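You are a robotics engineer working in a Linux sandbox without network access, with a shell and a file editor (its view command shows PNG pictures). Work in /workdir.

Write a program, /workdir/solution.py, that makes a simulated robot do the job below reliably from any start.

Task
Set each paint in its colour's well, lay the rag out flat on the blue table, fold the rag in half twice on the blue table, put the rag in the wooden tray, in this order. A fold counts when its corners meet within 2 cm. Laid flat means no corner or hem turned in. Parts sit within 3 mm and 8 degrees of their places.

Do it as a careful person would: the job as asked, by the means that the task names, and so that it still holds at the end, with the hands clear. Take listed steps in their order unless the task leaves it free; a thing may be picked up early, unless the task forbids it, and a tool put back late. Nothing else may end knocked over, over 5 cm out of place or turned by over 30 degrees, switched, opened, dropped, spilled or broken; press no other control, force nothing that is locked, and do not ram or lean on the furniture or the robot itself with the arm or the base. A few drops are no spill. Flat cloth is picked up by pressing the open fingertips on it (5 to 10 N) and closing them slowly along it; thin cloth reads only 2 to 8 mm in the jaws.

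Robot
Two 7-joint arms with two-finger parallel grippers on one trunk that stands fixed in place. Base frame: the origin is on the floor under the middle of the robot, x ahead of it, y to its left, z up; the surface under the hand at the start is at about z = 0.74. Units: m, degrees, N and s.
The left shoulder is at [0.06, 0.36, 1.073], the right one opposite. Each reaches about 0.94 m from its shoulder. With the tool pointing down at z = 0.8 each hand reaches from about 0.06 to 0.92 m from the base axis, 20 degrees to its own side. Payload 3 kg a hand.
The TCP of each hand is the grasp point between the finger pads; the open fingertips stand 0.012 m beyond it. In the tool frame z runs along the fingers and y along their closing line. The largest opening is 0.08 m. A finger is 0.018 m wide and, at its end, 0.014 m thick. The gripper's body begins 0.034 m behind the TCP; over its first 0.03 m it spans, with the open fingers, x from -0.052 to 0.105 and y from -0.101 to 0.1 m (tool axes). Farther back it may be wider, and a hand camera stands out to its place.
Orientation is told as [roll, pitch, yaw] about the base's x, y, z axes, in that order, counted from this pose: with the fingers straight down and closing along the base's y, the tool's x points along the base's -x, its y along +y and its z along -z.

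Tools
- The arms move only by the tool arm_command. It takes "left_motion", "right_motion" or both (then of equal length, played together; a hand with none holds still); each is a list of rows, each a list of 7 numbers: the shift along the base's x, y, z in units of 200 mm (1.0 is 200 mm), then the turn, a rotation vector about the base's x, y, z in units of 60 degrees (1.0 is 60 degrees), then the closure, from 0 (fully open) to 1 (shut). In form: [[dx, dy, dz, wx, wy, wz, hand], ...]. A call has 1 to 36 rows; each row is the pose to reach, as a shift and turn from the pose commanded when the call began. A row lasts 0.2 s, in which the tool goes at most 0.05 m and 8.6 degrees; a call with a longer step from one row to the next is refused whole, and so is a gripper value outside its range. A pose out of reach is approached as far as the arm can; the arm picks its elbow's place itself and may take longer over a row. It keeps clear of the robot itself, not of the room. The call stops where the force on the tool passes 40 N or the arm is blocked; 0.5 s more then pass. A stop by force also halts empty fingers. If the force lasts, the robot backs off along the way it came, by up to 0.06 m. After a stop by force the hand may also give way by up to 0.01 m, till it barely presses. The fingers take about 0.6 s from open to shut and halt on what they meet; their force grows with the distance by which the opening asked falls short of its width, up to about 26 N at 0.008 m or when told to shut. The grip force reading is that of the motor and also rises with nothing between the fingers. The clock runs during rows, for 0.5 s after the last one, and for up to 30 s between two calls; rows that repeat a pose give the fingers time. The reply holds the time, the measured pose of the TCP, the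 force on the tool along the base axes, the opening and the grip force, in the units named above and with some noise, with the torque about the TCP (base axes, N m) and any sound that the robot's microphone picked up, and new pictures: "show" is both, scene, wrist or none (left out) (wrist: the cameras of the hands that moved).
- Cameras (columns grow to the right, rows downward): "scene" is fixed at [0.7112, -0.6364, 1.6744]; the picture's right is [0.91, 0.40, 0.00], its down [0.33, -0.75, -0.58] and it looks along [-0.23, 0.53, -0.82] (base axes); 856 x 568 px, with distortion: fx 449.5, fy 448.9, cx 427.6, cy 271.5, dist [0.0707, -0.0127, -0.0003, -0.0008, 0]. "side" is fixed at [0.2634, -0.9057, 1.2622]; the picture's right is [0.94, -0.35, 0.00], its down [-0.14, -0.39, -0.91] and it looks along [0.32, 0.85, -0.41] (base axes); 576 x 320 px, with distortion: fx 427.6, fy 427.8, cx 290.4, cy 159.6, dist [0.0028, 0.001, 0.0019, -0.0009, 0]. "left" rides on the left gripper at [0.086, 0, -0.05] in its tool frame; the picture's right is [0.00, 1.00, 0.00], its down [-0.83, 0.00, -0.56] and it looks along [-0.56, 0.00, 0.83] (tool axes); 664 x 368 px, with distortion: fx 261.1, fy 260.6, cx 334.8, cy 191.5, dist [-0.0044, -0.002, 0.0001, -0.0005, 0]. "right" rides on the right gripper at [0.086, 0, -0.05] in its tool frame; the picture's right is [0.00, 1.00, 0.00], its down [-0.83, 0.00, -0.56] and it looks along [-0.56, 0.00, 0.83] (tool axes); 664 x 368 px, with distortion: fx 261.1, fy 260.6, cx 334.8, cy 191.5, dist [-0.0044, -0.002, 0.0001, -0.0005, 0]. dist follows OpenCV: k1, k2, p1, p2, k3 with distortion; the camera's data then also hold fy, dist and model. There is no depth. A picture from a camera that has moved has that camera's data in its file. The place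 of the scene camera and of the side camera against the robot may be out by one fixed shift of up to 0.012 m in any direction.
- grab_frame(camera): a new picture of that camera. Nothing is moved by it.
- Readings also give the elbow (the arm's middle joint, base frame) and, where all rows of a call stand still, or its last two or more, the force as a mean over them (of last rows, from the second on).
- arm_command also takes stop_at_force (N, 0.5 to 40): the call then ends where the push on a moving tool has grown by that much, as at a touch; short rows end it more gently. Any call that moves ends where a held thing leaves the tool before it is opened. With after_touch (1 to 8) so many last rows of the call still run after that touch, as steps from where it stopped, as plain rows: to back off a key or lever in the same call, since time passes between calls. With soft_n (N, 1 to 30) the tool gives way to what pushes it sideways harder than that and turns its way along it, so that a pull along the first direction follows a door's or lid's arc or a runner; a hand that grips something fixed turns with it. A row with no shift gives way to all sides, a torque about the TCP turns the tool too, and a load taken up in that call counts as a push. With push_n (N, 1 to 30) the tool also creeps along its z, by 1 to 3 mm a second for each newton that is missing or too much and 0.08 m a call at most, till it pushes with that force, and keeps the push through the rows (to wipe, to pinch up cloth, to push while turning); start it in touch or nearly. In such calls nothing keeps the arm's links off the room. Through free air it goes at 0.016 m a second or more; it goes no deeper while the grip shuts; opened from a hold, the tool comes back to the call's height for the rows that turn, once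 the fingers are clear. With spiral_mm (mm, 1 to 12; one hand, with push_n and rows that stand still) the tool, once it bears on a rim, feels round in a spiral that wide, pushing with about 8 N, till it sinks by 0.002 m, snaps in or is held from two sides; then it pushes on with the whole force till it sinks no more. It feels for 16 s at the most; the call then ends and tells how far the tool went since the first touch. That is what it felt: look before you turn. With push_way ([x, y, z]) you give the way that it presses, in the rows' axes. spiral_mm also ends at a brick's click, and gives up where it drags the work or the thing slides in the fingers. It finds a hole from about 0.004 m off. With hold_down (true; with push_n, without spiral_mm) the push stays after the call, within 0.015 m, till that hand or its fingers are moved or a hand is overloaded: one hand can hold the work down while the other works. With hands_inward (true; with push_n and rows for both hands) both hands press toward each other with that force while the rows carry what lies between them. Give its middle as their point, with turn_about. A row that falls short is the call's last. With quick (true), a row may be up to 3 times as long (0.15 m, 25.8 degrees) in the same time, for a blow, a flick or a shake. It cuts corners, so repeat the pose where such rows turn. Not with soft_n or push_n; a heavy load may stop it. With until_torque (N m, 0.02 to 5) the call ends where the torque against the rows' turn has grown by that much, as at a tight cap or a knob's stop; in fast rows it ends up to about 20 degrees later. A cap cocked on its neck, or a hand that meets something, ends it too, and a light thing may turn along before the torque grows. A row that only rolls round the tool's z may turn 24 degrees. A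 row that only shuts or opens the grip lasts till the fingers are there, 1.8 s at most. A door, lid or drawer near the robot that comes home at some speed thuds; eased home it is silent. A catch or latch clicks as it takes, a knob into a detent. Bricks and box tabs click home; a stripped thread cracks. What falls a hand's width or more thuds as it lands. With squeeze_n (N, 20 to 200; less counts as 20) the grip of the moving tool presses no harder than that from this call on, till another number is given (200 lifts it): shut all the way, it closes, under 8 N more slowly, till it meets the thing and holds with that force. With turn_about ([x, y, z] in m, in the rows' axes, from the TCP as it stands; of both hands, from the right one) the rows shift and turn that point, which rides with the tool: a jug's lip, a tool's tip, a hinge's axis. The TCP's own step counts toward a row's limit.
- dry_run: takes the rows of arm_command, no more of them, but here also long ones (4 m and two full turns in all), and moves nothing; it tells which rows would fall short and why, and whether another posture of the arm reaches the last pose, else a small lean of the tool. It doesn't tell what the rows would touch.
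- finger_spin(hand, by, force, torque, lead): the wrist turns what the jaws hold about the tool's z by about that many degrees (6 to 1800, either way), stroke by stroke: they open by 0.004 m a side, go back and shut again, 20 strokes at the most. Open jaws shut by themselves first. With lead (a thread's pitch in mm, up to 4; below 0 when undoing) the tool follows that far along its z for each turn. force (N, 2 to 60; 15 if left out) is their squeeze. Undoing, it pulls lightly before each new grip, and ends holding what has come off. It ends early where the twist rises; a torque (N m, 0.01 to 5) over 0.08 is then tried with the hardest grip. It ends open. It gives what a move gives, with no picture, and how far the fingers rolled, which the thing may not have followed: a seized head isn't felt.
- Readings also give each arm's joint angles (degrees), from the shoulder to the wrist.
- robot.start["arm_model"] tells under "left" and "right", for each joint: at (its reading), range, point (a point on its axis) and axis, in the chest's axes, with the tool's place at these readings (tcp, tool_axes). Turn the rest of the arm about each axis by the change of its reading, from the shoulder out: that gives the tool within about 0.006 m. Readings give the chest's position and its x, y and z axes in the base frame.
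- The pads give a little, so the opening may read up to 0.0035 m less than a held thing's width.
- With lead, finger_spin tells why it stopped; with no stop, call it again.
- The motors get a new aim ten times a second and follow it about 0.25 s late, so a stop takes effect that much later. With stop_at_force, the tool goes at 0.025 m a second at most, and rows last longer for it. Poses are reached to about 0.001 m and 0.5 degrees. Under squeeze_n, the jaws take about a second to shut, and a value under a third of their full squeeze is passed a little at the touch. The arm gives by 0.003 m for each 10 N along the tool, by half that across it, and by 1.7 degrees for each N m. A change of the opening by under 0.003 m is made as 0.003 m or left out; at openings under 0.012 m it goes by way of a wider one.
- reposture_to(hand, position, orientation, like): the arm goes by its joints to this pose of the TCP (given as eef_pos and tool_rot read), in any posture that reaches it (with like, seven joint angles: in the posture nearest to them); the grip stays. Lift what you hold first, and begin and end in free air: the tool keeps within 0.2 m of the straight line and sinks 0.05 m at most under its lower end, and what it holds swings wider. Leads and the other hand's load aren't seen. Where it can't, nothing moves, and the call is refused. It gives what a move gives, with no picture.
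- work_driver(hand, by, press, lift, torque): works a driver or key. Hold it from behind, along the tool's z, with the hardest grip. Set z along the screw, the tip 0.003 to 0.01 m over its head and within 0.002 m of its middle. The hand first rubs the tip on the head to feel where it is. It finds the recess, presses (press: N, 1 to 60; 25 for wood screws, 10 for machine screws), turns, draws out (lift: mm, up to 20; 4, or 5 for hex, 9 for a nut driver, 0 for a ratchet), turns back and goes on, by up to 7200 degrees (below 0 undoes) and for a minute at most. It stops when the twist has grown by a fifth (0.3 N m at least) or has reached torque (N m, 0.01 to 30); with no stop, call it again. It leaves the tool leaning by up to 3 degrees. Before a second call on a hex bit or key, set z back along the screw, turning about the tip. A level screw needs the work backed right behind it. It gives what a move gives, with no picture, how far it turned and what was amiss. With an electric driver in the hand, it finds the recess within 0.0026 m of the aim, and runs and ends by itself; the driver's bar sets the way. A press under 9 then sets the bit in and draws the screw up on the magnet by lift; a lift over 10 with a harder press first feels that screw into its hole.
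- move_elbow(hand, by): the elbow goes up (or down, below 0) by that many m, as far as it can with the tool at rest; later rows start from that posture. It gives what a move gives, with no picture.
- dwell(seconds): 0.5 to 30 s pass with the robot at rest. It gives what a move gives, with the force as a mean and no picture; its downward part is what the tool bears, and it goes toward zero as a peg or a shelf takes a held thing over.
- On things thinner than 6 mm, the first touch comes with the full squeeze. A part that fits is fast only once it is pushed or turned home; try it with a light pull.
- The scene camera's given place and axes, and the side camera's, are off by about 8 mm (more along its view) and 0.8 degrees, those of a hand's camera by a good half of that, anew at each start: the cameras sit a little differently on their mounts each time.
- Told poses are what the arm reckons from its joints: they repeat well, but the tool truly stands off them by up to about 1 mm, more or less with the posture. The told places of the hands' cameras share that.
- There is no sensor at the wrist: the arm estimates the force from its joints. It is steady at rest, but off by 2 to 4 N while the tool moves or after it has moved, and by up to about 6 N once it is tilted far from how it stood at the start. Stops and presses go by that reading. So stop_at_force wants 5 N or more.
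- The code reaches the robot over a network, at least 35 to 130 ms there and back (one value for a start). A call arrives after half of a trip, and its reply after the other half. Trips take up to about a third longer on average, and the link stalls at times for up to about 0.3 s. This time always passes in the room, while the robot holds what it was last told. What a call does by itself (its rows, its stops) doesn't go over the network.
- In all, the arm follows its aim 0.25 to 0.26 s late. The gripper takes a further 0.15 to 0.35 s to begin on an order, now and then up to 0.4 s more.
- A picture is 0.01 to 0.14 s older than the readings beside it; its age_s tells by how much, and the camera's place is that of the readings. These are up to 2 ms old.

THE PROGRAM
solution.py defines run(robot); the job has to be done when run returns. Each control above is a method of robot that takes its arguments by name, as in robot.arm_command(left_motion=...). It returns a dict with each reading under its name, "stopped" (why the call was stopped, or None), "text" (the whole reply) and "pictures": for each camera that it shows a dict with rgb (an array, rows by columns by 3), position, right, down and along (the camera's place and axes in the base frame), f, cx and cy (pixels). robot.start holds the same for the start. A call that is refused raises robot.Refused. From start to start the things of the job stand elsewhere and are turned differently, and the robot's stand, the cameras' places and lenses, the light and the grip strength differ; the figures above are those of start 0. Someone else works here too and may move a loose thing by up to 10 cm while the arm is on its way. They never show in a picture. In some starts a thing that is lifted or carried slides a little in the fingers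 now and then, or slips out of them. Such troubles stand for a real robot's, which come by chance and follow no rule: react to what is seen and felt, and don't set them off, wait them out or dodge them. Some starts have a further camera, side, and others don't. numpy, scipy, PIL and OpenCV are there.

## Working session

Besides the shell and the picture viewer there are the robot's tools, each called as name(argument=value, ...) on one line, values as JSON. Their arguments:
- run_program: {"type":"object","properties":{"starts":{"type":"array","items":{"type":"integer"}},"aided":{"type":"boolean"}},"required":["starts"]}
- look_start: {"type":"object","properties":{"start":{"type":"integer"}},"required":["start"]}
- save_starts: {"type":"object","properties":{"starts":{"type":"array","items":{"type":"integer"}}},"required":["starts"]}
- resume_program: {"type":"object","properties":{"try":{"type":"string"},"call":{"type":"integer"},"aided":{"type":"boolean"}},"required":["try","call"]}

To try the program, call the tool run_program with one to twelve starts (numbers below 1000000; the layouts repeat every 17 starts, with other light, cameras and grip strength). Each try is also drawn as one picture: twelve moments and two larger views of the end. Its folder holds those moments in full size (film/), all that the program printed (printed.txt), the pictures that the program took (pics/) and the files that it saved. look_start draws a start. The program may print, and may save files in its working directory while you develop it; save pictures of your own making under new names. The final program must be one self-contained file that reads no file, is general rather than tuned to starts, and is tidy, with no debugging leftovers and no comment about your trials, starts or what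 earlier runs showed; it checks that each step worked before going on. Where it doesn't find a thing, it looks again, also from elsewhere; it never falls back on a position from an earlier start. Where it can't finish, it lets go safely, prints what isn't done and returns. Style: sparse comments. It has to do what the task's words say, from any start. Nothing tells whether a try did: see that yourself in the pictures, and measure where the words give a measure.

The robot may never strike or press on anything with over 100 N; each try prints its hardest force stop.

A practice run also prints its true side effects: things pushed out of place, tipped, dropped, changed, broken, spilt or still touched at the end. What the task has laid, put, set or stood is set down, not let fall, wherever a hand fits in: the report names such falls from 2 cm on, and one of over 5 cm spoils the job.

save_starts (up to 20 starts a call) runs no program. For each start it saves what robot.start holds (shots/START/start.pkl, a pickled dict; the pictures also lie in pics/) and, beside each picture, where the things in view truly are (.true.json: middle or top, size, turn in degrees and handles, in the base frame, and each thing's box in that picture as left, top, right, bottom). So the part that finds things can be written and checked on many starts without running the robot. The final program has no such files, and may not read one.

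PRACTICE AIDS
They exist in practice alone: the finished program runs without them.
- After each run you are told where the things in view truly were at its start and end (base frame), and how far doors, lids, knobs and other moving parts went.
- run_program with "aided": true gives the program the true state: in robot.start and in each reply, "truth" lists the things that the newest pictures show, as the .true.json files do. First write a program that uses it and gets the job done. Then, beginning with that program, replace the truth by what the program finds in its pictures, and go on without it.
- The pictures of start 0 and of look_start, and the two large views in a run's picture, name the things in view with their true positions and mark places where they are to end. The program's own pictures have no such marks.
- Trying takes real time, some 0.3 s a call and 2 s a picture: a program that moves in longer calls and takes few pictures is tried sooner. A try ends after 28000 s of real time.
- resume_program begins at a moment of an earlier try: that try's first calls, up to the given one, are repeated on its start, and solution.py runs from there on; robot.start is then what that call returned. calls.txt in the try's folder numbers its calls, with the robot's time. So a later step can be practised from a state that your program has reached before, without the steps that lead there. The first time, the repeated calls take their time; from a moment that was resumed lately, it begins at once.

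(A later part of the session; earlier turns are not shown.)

View /workdir/dev/a.png

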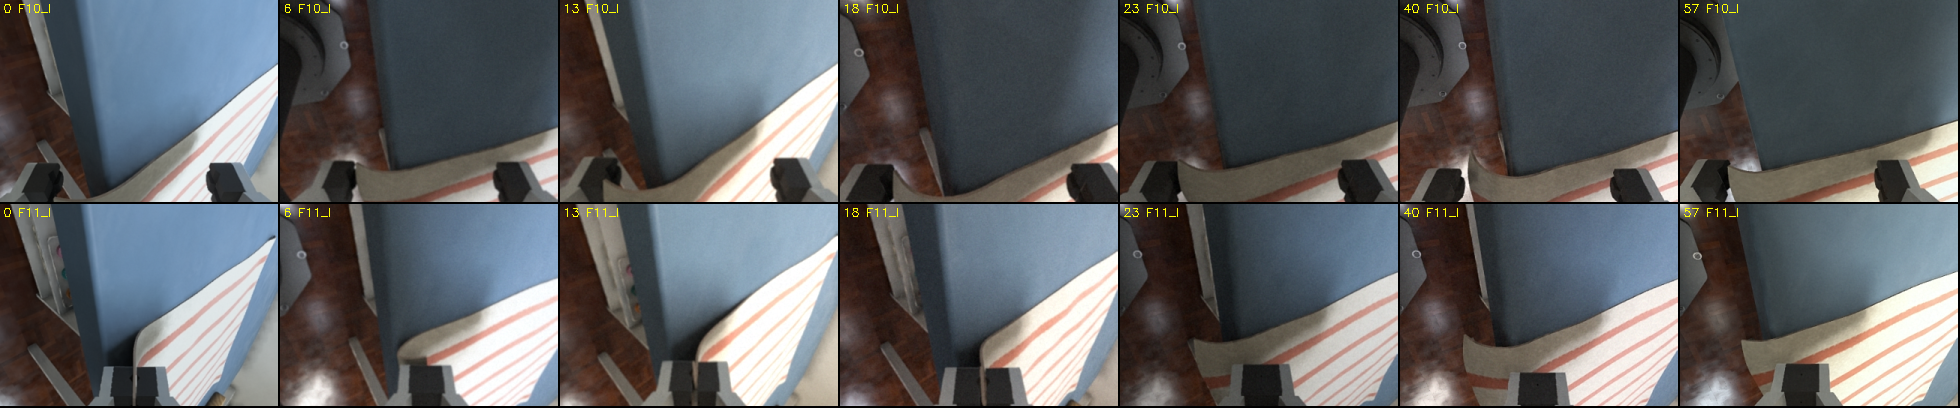

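```bash
cd /workdir && ls && cat mk.sh && wc -l src/* dev/x.py dev/y.py dev/z.py dev/q12.py dev/spy.py && cat src/core.py
```

```text
dev
mk.sh
pics
runs
shots
solution.py
src
start0
#!/bin/bash
# mk.sh devfile
cd /workdir; cat src/core.py src/see.py src/patch.py src/paints.py $(ls src/table.py src/rag.py src/cloth.py 2>/dev/null) dev/spy.py dev/x.py dev/y.py dev/z.py dev/$1.py > solution.py; python -m pyflakes solution.py 2>/dev/null; python -c "import ast;ast.parse(open('/workdir/solution.py').read())"
  188 src/core.py
  222 src/paints.py
   67 src/patch.py
   56 src/see.py
  237 dev/x.py
   70 dev/y.py
   60 dev/z.py
   42 dev/q12.py
   36 dev/spy.py
  978 total
"""Sets the paints in their wells, lays the rag flat, folds it twice and puts it in the wooden tray."""
import itertools

import cv2
import numpy as np
from scipy.optimize import least_squares
from scipy.spatial.transform import Rotation

cv2.setNumThreads(1)

HANDS = ('left', 'right')
SHOULDER = {'left': np.array([0.06, 0.36, 1.073]), 'right': np.array([0.06, -0.36, 1.073])}
CAMERA_MOUNT = np.array([0.086, 0.0, -0.05])
CAMERA_PITCH = 34.0
SIGHT = np.array([-0.47, 0.0, 0.88])
TABLE_Z = 0.74
OPEN = 0.08
FULL_STRETCH = 0.703


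class Trouble(Exception):
    """A step can't be done."""


def way(angle):
    return np.array([np.cos(np.radians(angle)), np.sin(np.radians(angle))])


def bearing(v):
    return float(np.degrees(np.arctan2(v[1], v[0])))


def unit(v):
    return v / max(np.linalg.norm(v), 1e-9)


def wrap(angle, period=360.0):
    return (angle + period / 2) % period - period / 2


def at(xy, z):
    return np.array([xy[0], xy[1], z])


def facing(yaw, pitch=0.0, roll=0.0):
    """Tool axes. The fingers close across the yaw; the camera is on the side opposite to it."""
    return Rotation.from_euler('xyz', [roll, pitch, yaw], degrees=True).as_matrix() @ np.diag([-1.0, 1.0, -1.0])


def tipped(axes, toward, angle):
    """The axes with the fingers swung toward a bearing."""
    return Rotation.from_rotvec(at(way(toward - 90), 0) * angle, degrees=True).as_matrix() @ axes


def stretch(hand, point, axes):
    """Distance from the shoulder to the wrist."""
    z = axes[:, 2]
    d = point - 0.207 * z - SHOULDER[hand]
    return np.linalg.norm(d - 0.088 * unit(d - (d @ z) * z))


def within_reach(hand, point, axes):
    """The axes, swung outward no more than the reach demands."""
    out = bearing(point - SHOULDER[hand])
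    leaning = axes
    for angle in np.arange(0.5, 45, 0.5):
        if stretch(hand, point, leaning) < FULL_STRETCH:
            break
        leaning = tipped(axes, out, angle)
    return leaning


def free_yaw(hand, point):
    """The yaw at the middle of the wrist's range."""
    return bearing(point[:2] - SHOULDER[hand][:2]) + (45 if hand == 'right' else -45)


def yaw_margin(hand, point, yaw):
    """Degrees left to the wrist's stop."""
    return 164 - abs(wrap(yaw - free_yaw(hand, point)))


def angle_between(a, b):
    return np.degrees(np.arccos(np.clip((np.trace(a @ b.T) - 1) / 2, -1, 1)))


def between(hand, start, goal, count):
    """Poses on the way to a goal, turning the way round that the wrist can go."""
    def numbers(point, axes, opening):
        roll, pitch, yaw = Rotation.from_matrix(axes @ facing(0)).as_euler('xyz', degrees=True)
        middle = free_yaw(hand, point)
        return np.r_[point, middle + wrap(yaw - middle), pitch, roll, opening]
    a, b = numbers(*start), numbers(*goal)
    steps = [a + (b - a) * (i + 1) / count for i in range(count)]
    return [(s[:3], within_reach(hand, s[:3], facing(*s[3:6])), s[6]) for s in steps]


class Rig:
    """The two arms, moved through way points (position, axes, opening); None keeps a value."""

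    def __init__(self, robot):
        self.robot = robot
        self.reply = robot.start
        self.opening = {h: OPEN for h in HANDS}
        self.camera_error = {h: np.zeros(6) for h in HANDS}

    def place(self, hand):
        return np.array(self.reply[hand + '_eef_pos'], float)

    def axes(self, hand):
        roll, pitch, yaw = self.reply[hand + '_tool_rot']
        return facing(yaw, pitch, roll)

    def gap(self, hand):
        return self.reply[hand + '_finger_gap']

    def rows(self, paths, step, count):
        now = {h: (self.place(h), self.axes(h), self.opening[h]) for h in paths}
        rows = {h: [] for h in paths}
        for points in zip(*paths.values()):
            goal = {h: [old if new is None else new for new, old in zip(point, now[h])] for h, point in zip(paths, points)}
            n = max([count] + [int(np.ceil(np.linalg.norm(goal[h][0] - now[h][0]) / step)) for h in paths])
            for _ in range(8):
                part = {h: between(h, now[h], goal[h], n) for h in paths}
                turn = max(angle_between(a[1], b[1]) for h in paths for a, b in zip([now[h]] + part[h], part[h]))
                if turn < 8.3:
                    break
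                n = max(n + 1, int(n * min(turn / 8.3, 2)))
            for h in paths:
                rows[h] += part[h]
                now[h] = part[h][-1]
        return rows

    def move(self, step=0.045, count=1, rest=0, **options):
        """Returns whether all rows ran."""
        paths = {h: options.pop(h) for h in HANDS if h in options}
        rows = self.rows({h: p if isinstance(p, list) else [p] for h, p in paths.items()}, step, count)
        rows = {h: r + r[-1:] * rest for h, r in rows.items()}
        total = len(next(iter(rows.values())))
        size = int(np.ceil(total / np.ceil(total / 36)))
        for first in range(0, total, size):
            motion = {}
            for h in rows:
                p0, a0 = self.place(h), self.axes(h)
                motion[h + '_motion'] = [
                    [*map(float, (p - p0) / 0.2), *map(float, Rotation.from_matrix(a @ a0.T).as_rotvec(degrees=True) / 60),
                     float(np.clip(1 - g / OPEN, 0, 1))] for p, a, g in rows[h][first:first + size]]
                self.opening[h] = rows[h][first:first + size][-1][2]
            self.reply = self.robot.arm_command(**motion, **options)
            if self.reply['stopped'] or 'out of reach' in self.reply['text']:
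                return False
        return True

    def shift(self, hands, by, opening=None, **options):
        return self.move(**{h: (self.place(h) + by, None, opening) for h in hands}, **options)

    def grip(self, hands, opening, **options):
        return self.move(**{h: (None, None, opening) for h in hands}, **options)

    def raise_elbow(self, hand):
        try:
            self.reply = self.robot.move_elbow(hand=hand, by=0.2)
        except self.robot.Refused:
            pass

    def view(self, hand):
        return View(self.robot.grab_frame(camera=hand)['pictures'][hand], self.camera_error[hand])

    def look(self, hand, spot, height, yaw, forward=0.0, opening=OPEN):
        """A picture of a spot on the table; the camera looks down and some degrees forward."""
        for lean in range(45):
            axes = tipped(facing(yaw, CAMERA_PITCH - forward), bearing(spot - SHOULDER[hand][:2]), lean)
            sight = axes @ SIGHT
            point = at(spot, TABLE_Z) + sight * height / sight[2] - axes @ CAMERA_MOUNT
            if stretch(hand, point, axes) < FULL_STRETCH:
                break
        self.travel(hand, point, axes, opening)
        return self.view(hand)

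    def travel(self, hand, point, axes, opening=None, over=0.84):
        """To a pose, keeping above a height on the way."""
        here = self.place(hand)
        path = [(point, axes, opening)]
        if here[2] < over - 0.005:
            path.insert(0, (at(here, over), None, None))
        if point[2] < over - 0.005:
            path.insert(-1, (at(point, over), axes, opening))
        return self.move(**{hand: path}, rest=1)
```

```bash
cd /workdir && cat src/see.py src/patch.py
```

```text
class View:
    """A picture with its camera's geometry; error is the camera's shift and turn on its mount."""

    def __init__(self, picture, error=np.zeros(6)):
        self.picture = picture
        self.rgb = np.asarray(picture['rgb'])
        told = np.array([picture['right'], picture['down'], picture['along']], float).T
        told = Rotation.from_matrix(told).as_matrix()
        self.origin = np.array(picture['position'], float) + told @ error[:3]
        self.axes = told @ Rotation.from_rotvec(error[3:]).as_matrix()
        self.focal = np.array([picture['f'], picture.get('fy', picture['f'])])
        self.centre = np.array([picture['cx'], picture['cy']])
        self.dist = np.array(picture.get('dist', np.zeros(5)), float)

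    def distort(self, q):
        k1, k2, p1, p2, k3 = self.dist[:5]
        x, y = q[..., 0], q[..., 1]
        r = np.minimum(x * x + y * y, 4.0)
        return np.stack([x * k + 2 * p1 * x * y + p2 * (r + 2 * x * x),
                         y * k + p1 * (r + 2 * y * y) + 2 * p2 * x * y], -1)

    def pixel(self, points):
        c = (points - self.origin) @ self.axes
        return self.distort(c[..., :2] / np.maximum(c[..., 2:], 1e-4)) * self.focal + self.centre

    def ray(self, pixels):
        seen = (np.asarray(pixels, float) - self.centre) / self.focal
        q = seen
        for _ in range(6):
            q = q + seen - self.distort(q)
        return np.concatenate([q, np.ones_like(q[..., :1])], -1) @ self.axes.T

    def ground(self, pixels, z):
        ray = self.ray(pixels)
        return (self.origin + ray * (z - self.origin[2]) / np.minimum(ray[..., 2:], -1e-3))[..., :2]

    def plan(self, grid, z, image=None):
        """The picture as seen from above on a level grid, and where the grid is in view."""
        pixels = self.pixel(np.concatenate([grid, np.full_like(grid[..., :1], z)], -1))
        inside = np.all((pixels >= 0) & (pixels <= np.array(self.rgb.shape[1::-1]) - 1), -1)
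        pixels = np.clip(pixels, -10, 5000).astype(np.float32)
        return cv2.remap(self.rgb if image is None else image, pixels, None, cv2.INTER_LINEAR), inside


def make_grid(centre, half, cell, angle=0.0):
    """Points of a square grid; rows run along the angle and columns to its left."""
    a, b = (np.arange(-h, h + cell / 2, cell) for h in np.broadcast_to(half, 2))
    return centre + a[:, None, None] * way(angle) + b[None, :, None] * way(angle + 90)


def hue_saturation(rgb):
    hsv = cv2.cvtColor(np.asarray(rgb, np.float32) / 255, cv2.COLOR_RGB2HSV)
    return hsv[..., 0], hsv[..., 1], hsv[..., 2]


COLOURS = {'red': (357, 14, 0.42), 'yellow': (47, 13, 0.45), 'green': (130, 38, 0.25),
           'blue': (231, 14, 0.45), 'purple': (274, 25, 0.33)}
PAN_TOP = 0.7585
PATCH = {'pan': (PAN_TOP, 0.0405, 0.0245), 'swatch': (0.7445, 0.0275, 0.0145)}


def rectangle(points, cell):
    """Middle, bearing, length, width and fullness of a region given by its grid points."""
    spread, axes = np.linalg.eigh(np.cov(points.T))
    width, length = np.sqrt(12 * np.maximum(spread, 1e-12))
    return points.mean(0), bearing(axes[:, 1]), length, width, len(points) * cell ** 2 / (length * width)


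def measure_patch(view, share, pixel, z):
    cell = 0.0003
    grid = make_grid(view.ground(pixel, z), 0.036, cell)
    plan, inside = view.plan(grid, z, share)
    labels = cv2.connectedComponents(((plan > 0.5) & inside).astype(np.uint8))[1]
    region = labels == labels[len(labels) // 2, len(labels) // 2]
    if not labels[region][0] or region.sum() < 200:
        return None
    return rectangle(grid[region], cell)


def find_patches(view, slack=0.0):
    """The paints and the palette's swatches that are wholly in view: {(kind, colour): (middle, bearing, ...)}."""
    rgb = view.rgb.astype(np.float32)
    chroma = rgb - rgb.mean(-1, keepdims=True)
    hue, saturation, value = hue_saturation(cv2.GaussianBlur(rgb, (0, 0), 0.8))
    found, misfit = {}, {}
    for colour, (middle, reach, least) in COLOURS.items():
        mask = (np.abs(wrap(hue - middle)) < reach) & (saturation > least) & (value > 0.12)
        count, labels, stats, centres = cv2.connectedComponentsWithStats(mask.astype(np.uint8))
        for i in range(1, count):
            x, y, w, h, area = stats[i]
            if area < 25 or min(x, y, rgb.shape[1] - x - w, rgb.shape[0] - y - h) < 2 or area < 0.35 * w * h:
                continue
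            tint = np.median(chroma[labels == i], 0)
            share = chroma @ (tint / (tint @ tint))
            share /= np.maximum(cv2.dilate(cv2.medianBlur(share, 3), np.ones((7, 7), np.uint8)), 0.4)
            share *= cv2.dilate((labels == i).astype(np.uint8), np.ones((5, 5), np.uint8))
            for kind, (z, length, width) in PATCH.items():
                shape = measure_patch(view, share, centres[i], z)
                if shape is None:
                    continue
                off = max(abs(shape[2] - length) - slack * length, abs(shape[3] - width) - slack * width)
                if off < 0.002 and shape[4] > 0.95 and off < misfit.get((kind, colour), 1):
                    found[kind, colour], misfit[kind, colour] = shape, off
    return found


def calibrate(views):
    """The error of a hand camera's mount that makes its views agree on the patches, and what is left."""
    sights = [{k: v.pixel(at(f[0], PATCH[k[0]][0])) for k, f in find_patches(v, 0.15).items()} for v in views]
    keys = [k for k in itertools.product(PATCH, COLOURS) if sum(k in s for s in sights) > 1]

    def misses(error):
        righted = [View(v.picture, error) for v in views]
        out = []
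        for k in keys:
            places = np.array([v.ground(s[k], PATCH[k[0]][0]) for v, s in zip(righted, sights) if k in s])
            out += list((places - places.mean(0)).ravel() / 0.0003)
        return np.r_[out, error / np.repeat([0.008, 0.012], 3)]
    fit = least_squares(misses, np.zeros(6), x_scale=0.005, loss='soft_l1')
    return fit.x, 0.0003 * np.percentile(np.abs(fit.fun), 90) if len(fit.fun) > 30 else np.inf
```

```bash
cd /workdir && cat dev/spy.py dev/x.py
```

```text
import os as _os, time as _time, json as _json
_LOG = open('log.txt', 'w')
def log(*a): print(*a, file=_LOG, flush=True)
np.set_printoptions(precision=4, suppress=True, linewidth=200)
_T0 = _time.time(); LIMIT = 1800
class Spy:
    def __init__(s, r):
        s.r = r; s.start = r.start; s.Refused = r.Refused; s.n = 0; s.truth = r.start.get('truth'); s.last = r.start
    def __getattr__(s, name):
        f = getattr(s.r, name)
        def call(**k):
            t0 = _time.time()
            if t0 - _T0 > LIMIT: raise SystemError('time')
            r = f(**k); s.n += 1
            if r.get('truth'): s.truth = r['truth']
            if name == 'grab_frame':
                log(f"#{s.n} pic {k['camera']}")
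                if r.get('truth'): _json.dump(r['truth'], open(f'truth_{s.n}.json', 'w'))
                return r
            s.last = r
            hs = [h for h in ('left', 'right') if h + '_motion' in k or k.get('hand') == h]
            o = ' '.join(f'{a}={v}' for a, v in k.items() if not a.endswith('_motion'))
            log(f"#{s.n} t={r.get('time')} ({_time.time()-t0:.0f}s) {name if name!='arm_command' else len(k[hs[0]+'_motion'])} {o}")
            for h in hs: log(f"    {h[0]} {r[h+'_eef_pos']} {r[h+'_tool_rot']} F={r[h+'_contact_force']} gap={r[h+'_finger_gap']} gf={r[h+'_grasp_force']} q={[round(x) for x in r[h+'_joint angles']]}")
            if r.get('stopped'): log('    STOP', r['stopped'])
            for l in r['text'].split('\n'):
                if l and not l.startswith(('left_', 'right_', 'time', 'chest', 'stopped in', 'stops so far')) and 'joints allow' not in l: log('    TEXT', l)
            return r
        return call
    def thing(s, name): return [t for t in s.truth if t['name'] == name]
def variant(tag):
    for i in range(100):
        try: _os.mkdir(f'/tmp/var_{tag}_{i}'); return i
        except FileExistsError: pass

START = int(_os.getcwd().split('start')[-1])
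SIDE = {'left': 1, 'right': -1}
class X:
    def __init__(s, robot):
        s.r = Spy(robot); s.rig = Rig(s.r); s.r.grab_frame(camera='scene')
        t = s.r.thing('blue table')[0]['top']; s.x0 = t[0] - 0.34; s.cy = t[1]
        s.e = np.array([max(s.x0 + 0.04, 0.44), np.clip(0, s.cy - 0.17, s.cy - 0.12)]); s.o = s.e + [0.16, 0]
    def cs(s, name=None, o=None, a=0):
        o = s.e if o is None else o
        s.r.grab_frame(camera='scene'); t = s.r.thing('rag')[0]; c = np.array(t['own_corners']); s.out = np.array(t['corners'])[:, :2]
        if name:
            d = c[:, :2] - o; D = lambda i, j: int(1000 * np.linalg.norm(c[i] - c[j]))
            log('UV', name, 'u', np.round(d @ way(a) * 1000).astype(int), 'v', np.round(d @ way(a + 90) * 1000).astype(int), 'z', np.round(c[:, 2] * 1000 - 740).astype(int),
                'p', D(0, 1), D(3, 2), 'q', D(0, 3), D(1, 2), 'd', D(0, 2), D(1, 3), 'max', max(D(i, j) for i in range(4) for j in range(4)), 'open', t['lies_open'], 'top', round(t['top_z'] * 1000 - 740), 'gap', s.rig.gap('left'), s.rig.gap('right'))
        return c[:, :2]
    def pic(s, h, name):
        v = s.rig.view(h); cv2.imwrite(f'v_{name}_{h[0]}.png', v.rgb[..., ::-1]); return v
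    def pics(s, name): s.pic('left', name); s.pic('right', name)
    def away(s, h='right'):
        s.rig.travel(h, np.array([0.45, -0.42 if h == 'right' else 0.42, 1.0]), facing(60 if h == 'right' else -60))
    def top(s, name, spot, h=0.33, yaw=-20):
        s.away(); v = s.rig.look('left', spot, h, yaw)
        cv2.imwrite(f't_{name}.png', v.plan(make_grid(spot, 0.21, 0.001), 0.743)[0][::-1, ::-1, ::-1])
    def park(s):
        rig = s.rig; t = s.r.thing('cloth tray')[0]; c = np.array(t['top'][:2]); out = -90 + wrap(t['yaw'] + 90, 90); s.home = (c, out)
        s.slide(c, out, np.array([max(s.x0 + 0.2, 0.5), s.cy - 0.69 + 0.13]), -90)
    def slide(s, c, out, c2, out2):
        rig = s.rig; p = c + 0.116 * way(out)
        rig.travel('right', at(p, 0.80), facing(out + 90), 0.04)
        rig.move(right=(at(p, 0.766), facing(out + 90), None), stop_at_force=8)
        rig.grip(['right'], 0, rest=2, squeeze_n=60)
        rig.move(right=(at(c2 + 0.116 * way(out2), 0.767), facing(out2 + 90), None), step=0.025, rest=1)
        rig.grip(['right'], 0.035, rest=1); rig.shift(['right'], [0, 0, 0.08])
    def form(s, c, a, w, P, t=0, g=None, **k):
        u, v = way(a), way(a + 90); T = lambda r: Rotation.from_rotvec(at(v, 0) * r, degrees=True).as_matrix()
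        return s.rig.move(**{h: [(at(c + u * p[0] + k_ * v * w / 2, p[1]), T(p[2] if len(p) > 2 else 0) @ facing(a - k_ * 90, t), g) for p in P] for h, k_ in SIDE.items()}, **k)
    def down(s, L, R, op, t=0, push=7, a=None, roll=0):
        rig = s.rig; a = bearing(L - R) - 90 if a is None else a; v = way(a + 90); pts = {}
        for (h, k), p in zip(SIDE.items(), (L, R)):
            for pitch in range(t, 40):
                if stretch(h, at(p, 0.75), facing(a - k * 90, pitch)) < FULL_STRETCH - 0.004: break
            pts[h] = (p, Rotation.from_rotvec(at(v, 0) * roll, degrees=True).as_matrix() @ facing(a - k * 90, pitch), k)
        for h in HANDS:
            if rig.place(h)[2] < 0.84: rig.move(**{h: (at(rig.place(h), 0.86), None, None)})
        rig.move(**{h: [(at(p + k * 0.03 * v, 0.86), ax, op)] for h, (p, ax, k) in pts.items()})
        for h in HANDS: rig.raise_elbow(h)
        rig.move(**{h: [(at(p, 0.81), ax, op), (at(p, 0.775), ax, op)] for h, (p, ax, k) in pts.items()}, rest=1)
        for h, (p, ax, k) in pts.items(): rig.move(**{h: (at(p, 0.745), ax, None)}, stop_at_force=6)
        rig.shift(HANDS, [1e-5, 0, 0], rest=1, push_n=push)
        return (L + R) / 2, a, np.linalg.norm(L - R)
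    def corner_pinch(s, cl, cr, body, name, op=0.044, ins=0.018, side=0.012, sweep=0, rows=6, t=0, sl=None, lift=0, stop=0.013):
        rig = s.rig; v = unit(cl - cr); a = bearing(v) - 90; sl = (side, side) if sl is None else sl
        m, a, w = s.down(cl + body * ins * way(a) - sl[0] * v, cr + body * ins * way(a) + sl[1] * v, op, t)
        s.pics(name + '0'); d = body * sweep * (op - stop) / 2 * way(a)
        rig.shift(HANDS, at(d + 1e-5, 0), stop, count=rows, push_n=7)
        if lift:
            s.pics(name + 'g'); rig.shift(HANDS, [0, 0, lift + 0.005]); rig.grip(HANDS, 0.013, count=3); rig.grip(HANDS, 0, rest=2, squeeze_n=26)
        else: rig.grip(HANDS, 0, rest=2, push_n=7, squeeze_n=26)
        s.pics(name + '1'); log('GAP', name, rig.gap('left'), rig.gap('right'))
        if min(rig.gap(h) for h in HANDS) < 0.001: raise Trouble('empty')
        return m + d, a, w
    def hang(s, m, a, w, c, th, w2, z=1.06, t=0, body=1):
        P = []
        for f, zz, du in ((0.0, 0.79, 0.005), (0.1, 0.92, 0.05), (0.4, z - 0.02, 0.06), (1, z, 0)):
            aa = a + f * (th - a); ww = w + f * (w2 - w); cc = m + f * (c - m) + body * du * way(aa)
            P.append((cc, aa, ww, zz))
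        s.rig.move(**{h: [(at(cc + k * way(aa + 90) * ww / 2, zz), facing(aa - k * 90, t), None) for cc, aa, ww, zz in P] for h, k in SIDE.items()}, step=0.03, rest=3)
    def release(s, op=0.044, up=0.07):
        s.rig.grip(HANDS, op, count=2, rest=1); s.rig.shift(HANDS, [0, 0, up], step=0.02)
    def spread(s, out, op=0.046, push=4):
        rig = s.rig
        rig.shift(HANDS, [1e-5, 0, 0], rest=4, push_n=push)
        rig.shift(HANDS, at(out * op / 2, 0), op, count=5, rest=2, push_n=push)
        rig.shift(HANDS, [0, 0, 0.07], step=0.02)
    def ends(s, c, a):
        i = np.argsort(c @ way(a))[2:]; v = way(wrap(a, 180) + 90)
        return c[i[np.argsort(-c[i] @ v)]]
    def flatten(s, edge, th, L, name, **k):
        cl, cr = s.ends(s.cs(), edge); body = -1 if abs(wrap(edge)) < 90 else 1; w2 = 0.294
        m, a, w = s.corner_pinch(cl, cr, body, name, **k)
        o = s.o; sgn = -body; zt = 0.712 + L
        s.hang(m, a, w, o - sgn * 0.19 * way(th), th, w2, z=zt + 0.04, body=body); s.cs(name + 'hang', o, th)
        s.form(o, th, w2, [(sgn * u, z) for u, z in ((-0.18, zt + 0.02), (-0.1, zt - 0.08), (0.04, 0.83), (0.1, 0.78), (0.135, 0.759))], step=0.025, rest=1)
        s.release(); s.cs(name, o, th); s.top(name, o)
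    def zlay(s, m, a, w, e, th, L, w2, name, body, off=0.018, t=0, n=2):
        """e: where the corners are to meet; the fold lies toward body*way(th)."""
        zt = 0.712 + L; F = lambda P: [(body * u, z) for u, z in P]
        s.hang(m, a, w, e - body * 0.03 * way(th), th, w2, z=zt + 0.04, body=body, t=t); s.cs(name + 'hang', e, th)
        s.form(e, th, w2, F([(-0.03, zt + 0.02), (0.04, zt - 0.03), (0.13, zt - 0.095), (L / 2 + 0.01, zt - L / 2 + 0.025)]), t, step=0.02, rest=1)
        c = s.cs(name + 'half', e, th); s.pics(name + 'half')
        ids = np.argsort(body * c @ way(th))[:2]; ids = ids[np.argsort(-c[ids] @ way(th + 90))]
        def frame(c):
            if n == 2: return c[ids].mean(0), bearing(c[ids[0]] - c[ids[1]]) - 90
            return c[ids].mean(0) + s.hem * (w2 / 2 + 0.014) * way(th - 90), th
        e2, th2 = frame(c)
        s.form(e2, th2, w2, F([(L / 2 - 0.03, 0.875), (0.085, 0.835), (0.05, 0.795), (off + 0.01, 0.774)]), t, step=0.02, rest=1)
        c = s.cs(name + 'near', e, th); s.pics(name + 'near'); e2, th2 = frame(c)
        s.form(e2, th2, w2, F([(off, 0.761 if n == 2 else 0.767)]), t, step=0.02, rest=1); s.cs(name + 'down', e, th)
        s.release(); s.cs(name, e2, th2); s.top(name, e + body * 0.08 * way(th))
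    def zfold(s, edge, th, L, **k):
        cl, cr = s.ends(s.cs(), edge); body = -1 if abs(wrap(edge)) < 90 else 1
        m, a, w = s.corner_pinch(cl, cr, body, 'Z', **k)
        s.zlay(m, a, w, s.o - body * 0.08 * way(th), th, L, 0.62 - L - 0.024, 'F1', body)
    def midfold(s, L, R, c0, th, op, stop, n, sgn=1, t=-12, lift=0.004, top=0.95, pull=0.0, roll=0, end=0.766, push=8, drag=0.0):
        rig = s.rig; m, a, w = s.down(L, R, op, t, push); s.cs(n + 'down', m, a); s.pics(n + 'down')
        rig.shift(HANDS, [1e-5, 0, 0], stop, count=max(2, int((op - stop) / 0.006)), push_n=push); s.cs(n + 'gath', m, a)
        if lift:
            rig.shift(HANDS, [0, 0, lift + 0.005]); rig.grip(HANDS, 0.013, count=4); rig.grip(HANDS, 0, rest=2, squeeze_n=26)
        else: rig.grip(HANDS, 0, rest=2, squeeze_n=26, push_n=push)
        s.cs(n + 'shut', m, a); s.pics(n + 'shut')
        s.form(m, a, w, [(0, 0.83), (0, top)], t, step=0.02, rest=1); w += pull
        s.form(c0, th, w, [(-0.10 * sgn, top, sgn * roll)], t, step=0.025, rest=4); s.cs(n + 'hang', c0, th); s.pics(n + 'hang')
        e = min(roll, 15)
        P = [(-0.10, 0.915, roll), (-0.05, 0.885, roll), (0.0, 0.85, roll), (0.045, 0.81, min(roll, 30)), (0.075, end + e * 0.0005, e)]
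        s.form(c0, th, w, [(sgn * u, z, sgn * r) for u, z, r in P], t, step=0.02, rest=1); s.cs(n + 'laid', c0, th); s.pics(n + 'laid')
        s.release(0.03); c = s.cs(n, c0, th); s.top(n, c0, 0.28); return c
    def smooth(s, i, j, want, name, push=4, ins=0.02):
        rig = s.rig; c = s.cs(); L, R = c[i], c[j]; v = unit(L - R); d = np.clip(want - np.linalg.norm(L - R), 0.004, 0.04)
        s.down(L - ins * v, R + ins * v, 0.0, push=push, a=0)
        rig.move(**{h: (rig.place(h) + at(k * v * d / 2, 0), None, None) for h, k in SIDE.items()}, count=4, rest=2, push_n=push)
        s.cs(name + 'pull', s.o); rig.shift(HANDS, [0, 0, 0.06], step=0.02); s.cs(name, s.o)
    def ridge(s, L, R, op, stop, n, t=0, lift=0.004, push=8):
        rig = s.rig; m, a, w = s.down(L, R, op, t, push); s.cs(n + 'down', m, a)
        rig.shift(HANDS, [1e-5, 0, 0], stop, count=max(2, int((op - stop) / 0.007)), push_n=push); s.cs(n + 'gath', m, a); s.pics(n + 'gath')
        if lift:
            rig.shift(HANDS, [0, 0, lift + 0.005]); rig.grip(HANDS, 0, squeeze_n=26)
        else: rig.grip(HANDS, 0, squeeze_n=26, push_n=push)
        s.cs(n + 'shut', m, a); s.pics(n + 'shut')
        s.form(m, a, w, [(0, 0.83), (0, 0.935)], t, step=0.025)
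        return w
    def lay(s, c0, th, w, n, t=0, sgn=-1, roll=45, hi=0, iron=0):
        rig = s.rig; F = lambda P: [(sgn * u, z, sgn * r) for u, z, r in P]
        s.form(c0, th, w, F([(-0.13, 0.925, roll)]), t, step=0.03, rest=2); s.cs(n + 'hang', c0, th); s.pics(n + 'hang')
        P = [(-0.11, 0.891, roll), (-0.04, 0.878, roll), (0.015, 0.845, roll), (0.048, 0.815, min(roll, 45))]
        P += [(0.058, 0.80, 40)] if hi else [(0.056, 0.79, min(roll, 27)), (0.06, 0.768 if t == 0 else 0.772, 10)]
        s.form(c0, th, w, F(P), t, step=0.02, rest=1); s.cs(n + 'laid', c0, th)
        rig.grip(HANDS, 0.026); rig.shift(HANDS, at(sgn * 0.02 * way(th), 0.045), step=0.02)
        c = s.cs(n, c0, th)
        if iron:
            for ww in (w, 0.15)[:iron]:
                s.form(c0, th, ww, F([(0.055, 0.80, 0), (0.055, 0.778, 0), (0.066, 0.768, 0), (0.072, 0.7555, 0), (0.072, 0.79, 0)]), t or -4, g=0.0, step=0.012)
            c = s.cs(n + 'iron', c0, th)
        s.top(n, c0, 0.28); return c
    def ridge2(s, L, R, stages, n, t=-12, push=8):
        rig = s.rig; m, a, w = s.down(L, R, stages[0][0], t, push); s.cs(n + 'down', m, a)
        for i, (op, stop, lift) in enumerate(stages):
            if i:
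                rig.shift(HANDS, [0, 0, 0.012], op, count=3)
                for h in HANDS: rig.move(**{h: (at(rig.place(h), 0.745), None, None)}, stop_at_force=6)
                rig.shift(HANDS, [1e-5, 0, 0], rest=1, push_n=push)
            rig.shift(HANDS, [1e-5, 0, 0], stop, count=max(2, int((op - stop) / 0.007)), push_n=push); s.cs(n + 'gath', m, a); s.pics(n + 'gath')
            if lift is None: continue
            rig.shift(HANDS, [0, 0, lift + 0.005]); rig.grip(HANDS, 0, squeeze_n=26); s.cs(n + 'shut', m, a); s.pics(n + 'shut')
        s.form(m, a, w, [(0, 0.83), (0, 0.935)], t, step=0.025)
        return w
    def press(s, c0, th, w, sgn, t, u=0.068, z=0.745):
        F = lambda P: [(sgn * u, z, 0) for u, z in P]
        s.form(c0, th, w, F([(u - 0.014, 0.805), (u - 0.014, 0.785), (u, 0.772)]), t, g=0.0, step=0.015)
        for h in HANDS: s.rig.move(**{h: (at(s.rig.place(h)[:2] + sgn * 0.004 * way(th), z), None, None)}, stop_at_force=6)
        s.rig.shift(HANDS, [0, 0, 0.05], step=0.02)
    def strip(s, c):
        i = np.argsort(c @ way(-45)); S = c.mean(0); u = unit(c[i[2:]].sum(0) - c[i[:2]].sum(0)); v = way(bearing(u) + 90)
        W = np.sort((s.out - S) @ v)[:2].mean(); h = min(((c[0] + c[1]) / 2 - S) @ v, ((c[2] + c[3]) / 2 - S) @ v)
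        return S + h * v, S + W * v, v
    def lay2(s, c0, th, w, n, t=-12, sgn=-1, roll=15, L=0.138, low=0.759, drag=0.02):
        rig = s.rig; F = lambda P: [(sgn * u, z, sgn * r) for u, z, r in P]; e = L - 0.085; z = 0.74 + L
        s.form(c0, th, w, F([(-0.15, z + 0.025, roll)]), t, step=0.03, rest=2); s.cs(n + 'hang', c0, th)
        P = [(-0.135, z - 0.007, roll), (-0.06, z - 0.018, roll), (e - 0.06, 0.825, roll), (e - 0.03 - drag / 2, 0.795, min(roll, 30)), (e - drag, 0.772, 10)]
        s.form(c0, th, w, F(P), t, step=0.02, rest=1); s.cs(n + 'mid', c0, th)
        s.form(c0, th, w, F([(e - drag * 0.7, low, 4), (e, low, 4)]), t, step=0.01, rest=1); s.cs(n + 'laid', c0, th); s.pics(n + 'laid')
        rig.grip(HANDS, 0.022); rig.shift(HANDS, at(sgn * 0.008 * way(th), 0.055), step=0.02)
        s.cs(n, c0, th); return e
    def pat(s, c0, n, hold=1, g=0.03):
        rig = s.rig; c = s.cs(); mid = s.out.mean(0); b = way(45 + 90 * round((bearing(c.mean(0) - mid) - 45) / 90)); p = c @ b
        goal = c[np.argmin(p)]; start = goal + (p.max() - p.min() + 0.016) * b
        if hold:
            q = mid - 0.06 * b; rig.travel('right', at(q, 0.79), facing(90, -8), 0.0); rig.move(right=(at(q, 0.745), None, None), stop_at_force=6)
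        else: s.away()
        yaw = bearing(-b); rig.travel('left', at(start, 0.775), facing(yaw), g); rig.move(left=(at(start, 0.745), None, None), stop_at_force=6)
        rig.move(left=(at(goal - 0.008 * b, rig.place('left')[2]), None, None), step=0.004, rest=1, push_n=4); s.cs(n + 'in', c0, 0); s.pic('left', n)
        rig.shift(['left'], at(0.012 * b, 0.003)); rig.shift(HANDS, [0, 0, 0.06], step=0.02); s.cs(n, c0, 0)
    def endpinch(s, c, a0, inner, outer=0.006, roll=3, lift=0, n='E', hem_in=0.014, fold_in=0.026):
        rig = s.rig; i = np.argsort(c @ way(a0)); u = unit(c[i[2:]].sum(0) - c[i[:2]].sum(0)); a = bearing(u); v = way(a + 90); s.A, s.B = i[:2], i[2:]
        E = c[s.A].mean(0); s.hem = -np.sign((s.out.mean(0) - E) @ v); across = -s.hem * v
        W = np.sort((s.out - E) @ across)[2:].mean(); h = ((c[s.A] - E) @ across).max(); u0 = ((c[s.A] - E) @ u).min() - outer
        op = inner - u0; stop = inner - 0.031
        H = E + (h + hem_in) * across + (u0 + inner) / 2 * u; F = H + (W - fold_in - h - hem_in) * across; s.hem_in = hem_in + h
        L, R = (H, F) if s.hem > 0 else (F, H)
        m, a, w = s.down(L, R, op, -12, 7, roll=-roll); s.cs(n + 'down', m, a); s.pics(n + '0'); d = (op - stop) / 2 * u
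        rig.shift(HANDS, at(d, 0), stop, count=6, push_n=7); s.pics(n + 'g')
        if lift: rig.shift(HANDS, [0, 0, lift + 0.005]); rig.grip(HANDS, 0, squeeze_n=26)
        else: rig.grip(HANDS, 0, rest=1, push_n=7, squeeze_n=26)
        s.cs(n + 'shut', m, a); s.pics(n + '1')
        return m + d, a, w
    def zlay2(s, m, a, w, e, th, n='F2', t=-12, off=0.028, roll=0):
        s.hang(m, a, w, e - 0.06 * way(th), th, w, z=1.07, t=t); s.cs(n + 'hang0', e, th); r = roll; dz = -0.008 * r / 45
        s.form(e, th, w, [(-0.05, 1.06 + dz, r)], t, rest=2); s.cs(n + 'hang', e, th)
        s.form(e, th, w, [(-0.03, 1.031 + dz, r), (0.04, 1.018 + dz, r), (0.095, 0.985 + dz, r), (0.145, 0.935, r * 0.7)], t, step=0.02, rest=1); s.cs(n + 'skim', e, th)
        s.form(e, th, w, [(0.18, 0.892, 0)], t, step=0.02, rest=1)
        c = s.cs(n + 'half', e, th); s.pics(n + 'half')
        e2 = c[s.B].mean(0) - s.hem * (w / 2 + s.hem_in) * way(th + 90)
        s.form(e2, th, w, [(0.13, 0.875), (0.085, 0.84), (0.055, 0.80), (off + 0.01, 0.778)], t, step=0.02, rest=1)
        c = s.cs(n + 'near', e2, th); s.pics(n + 'near')
        e2 = c[s.B].mean(0) - s.hem * (w / 2 + s.hem_in) * way(th + 90)
        s.form(e2, th, w, [(off, 0.764)], t, step=0.02, rest=1); s.cs(n + 'down', e2, th)
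        s.release(); c = s.cs(n, e2, th); s.top(n, e2 + 0.08 * way(th), 0.28); return c
    def tow(s, p, yaw, op, roll, sweep, lead, n='T', h='right', z=0.80):
        """pinch at p, closing across yaw; lead: bearing in which it is towed"""
        rig = s.rig; s.away('left'); ax = tipped(facing(yaw), lead + 180, roll)
        rig.travel(h, at(p, 0.775), ax, op); rig.move(**{h: (at(p, 0.745), None, None)}, stop_at_force=6); rig.shift([h], [1e-5, 0, 0], rest=1, push_n=6); s.pic(h, n + '0')
        rig.shift([h], at(-sweep * (op - 0.016) / 2 * way(lead) + 1e-5, 0), 0.016, count=8, push_n=6); s.pic(h, n + 'g')
        rig.grip([h], 0, rest=1, push_n=6, squeeze_n=26); s.cs(n + 'shut', p, lead); s.pic(h, n + '1')
        return rig.place(h)[:2]
    def classic(s, m, a, w, n='F2', t=-12, end=0.04, z=0.762, roll=0):
        B = s.cs()[s.B].mean(0); u = way(a); D = (B - m) @ u
        s.form(m, a, w, [(0.005, 0.775), (0.04, 0.812), (D / 2 - 0.02, 0.855), (D - 0.095, 0.825)], t, step=0.02, rest=1)
        c = s.cs(n + 'near', B, a); e = c[s.B].mean(0) - s.hem * (w / 2 + s.hem_in) * way(a + 90)
        s.form(e, a, w, [(-end - 0.017, 0.785, roll), (-end, z, roll)], t, step=0.015, rest=1); s.cs(n + 'down', e, a); s.pics(n + 'down')
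        return e
    def push_to(s, p, yaw, q, turn=0, h='right', op=0.06, push=4):
        rig = s.rig; rig.travel(h, at(p, 0.785), facing(yaw), op); rig.move(**{h: (at(p, 0.745), None, None)}, stop_at_force=5)
        rig.move(**{h: (at(q, rig.place(h)[2] - 0.0005), facing(yaw + turn), None)}, step=0.012, rest=1, push_n=push); rig.shift([h], [0, 0, 0.06], step=0.02)
    def face(s, y, roll=45, h='right', n='T'):
        rig = s.rig; ax = tipped(facing(90 if h == 'right' else -90), 0, roll); z = ax[:, 2]; c = np.array([np.cos(np.radians(roll)), 0, np.sin(np.radians(roll))])
        pose = lambda dx, dz, g: (np.array([s.x0 + dx, y, 0.74 + dz]) + c * g / 2 - 0.012 * z, ax, g)
        rig.travel(h, pose(-0.05, 0.06, 0.06)[0], ax, 0.06); rig.move(**{h: [pose(-0.05, -0.022, 0.06), pose(-0.012, -0.022, 0.06)]}, step=0.015, rest=1); s.pic(h, n + '0'); s.cs(n + 'under')
        rig.move(**{h: [pose(-0.008, -0.004, 0.04), pose(-0.006, 0.003, 0.02)]}, count=3, rest=1); s.pic(h, n + 'g')
        rig.grip([h], 0, rest=1, squeeze_n=26); s.pic(h, n + '1'); s.cs(n + 'shut')
    def totray(s, T, L, h='right', n='T', roll=45, end=36, z=0.785, lead=0):
        rig = s.rig; p = rig.place(h); A = lambda r: tipped(facing(90 + lead), lead, r); A0 = lambda r: tipped(facing(90), 0, r)
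        rig.move(**{h: [(p + [0.005, 0, 0.05], A0(roll), None), (p + [0.03, 0, L * 0.75], A0(roll / 2), None), (p + [0.08, 0, L + 0.06], A0(0), None)]}, step=0.02, rest=1); s.cs(n + 'hang'); s.pic(h, n + 'hang')
        H = (L + 0.02) / 2; F = lambda P: [(at(T + u * way(lead), zz), A(r), None) for u, zz, r in P]
        rig.move(**{h: F([(H, 0.745 + L + 0.06, 0)])}, step=0.025, rest=2)
        rig.move(**{h: F([(H, 0.745 + L + 0.012, 5), (H - 0.35 * L, 0.745 + 0.88 * L, 20), (H - 0.7 * L, 0.745 + 0.55 * L, end), (-H + 0.03, z, end)])}, step=0.015, rest=1); s.cs(n + 'in', T); s.pic(h, n + 'in')
        rig.grip([h], 0.04, count=2, rest=1); rig.shift([h], at(-0.018 * way(lead), 0.004), step=0.01); rig.shift([h], [0, 0, 0.08], step=0.02); s.cs(n, T)
        v = rig.look('right', T, 0.3, 20); cv2.imwrite(f't_{n}.png', v.plan(make_grid(T, 0.21, 0.001), 0.748)[0][::-1, ::-1, ::-1])
```

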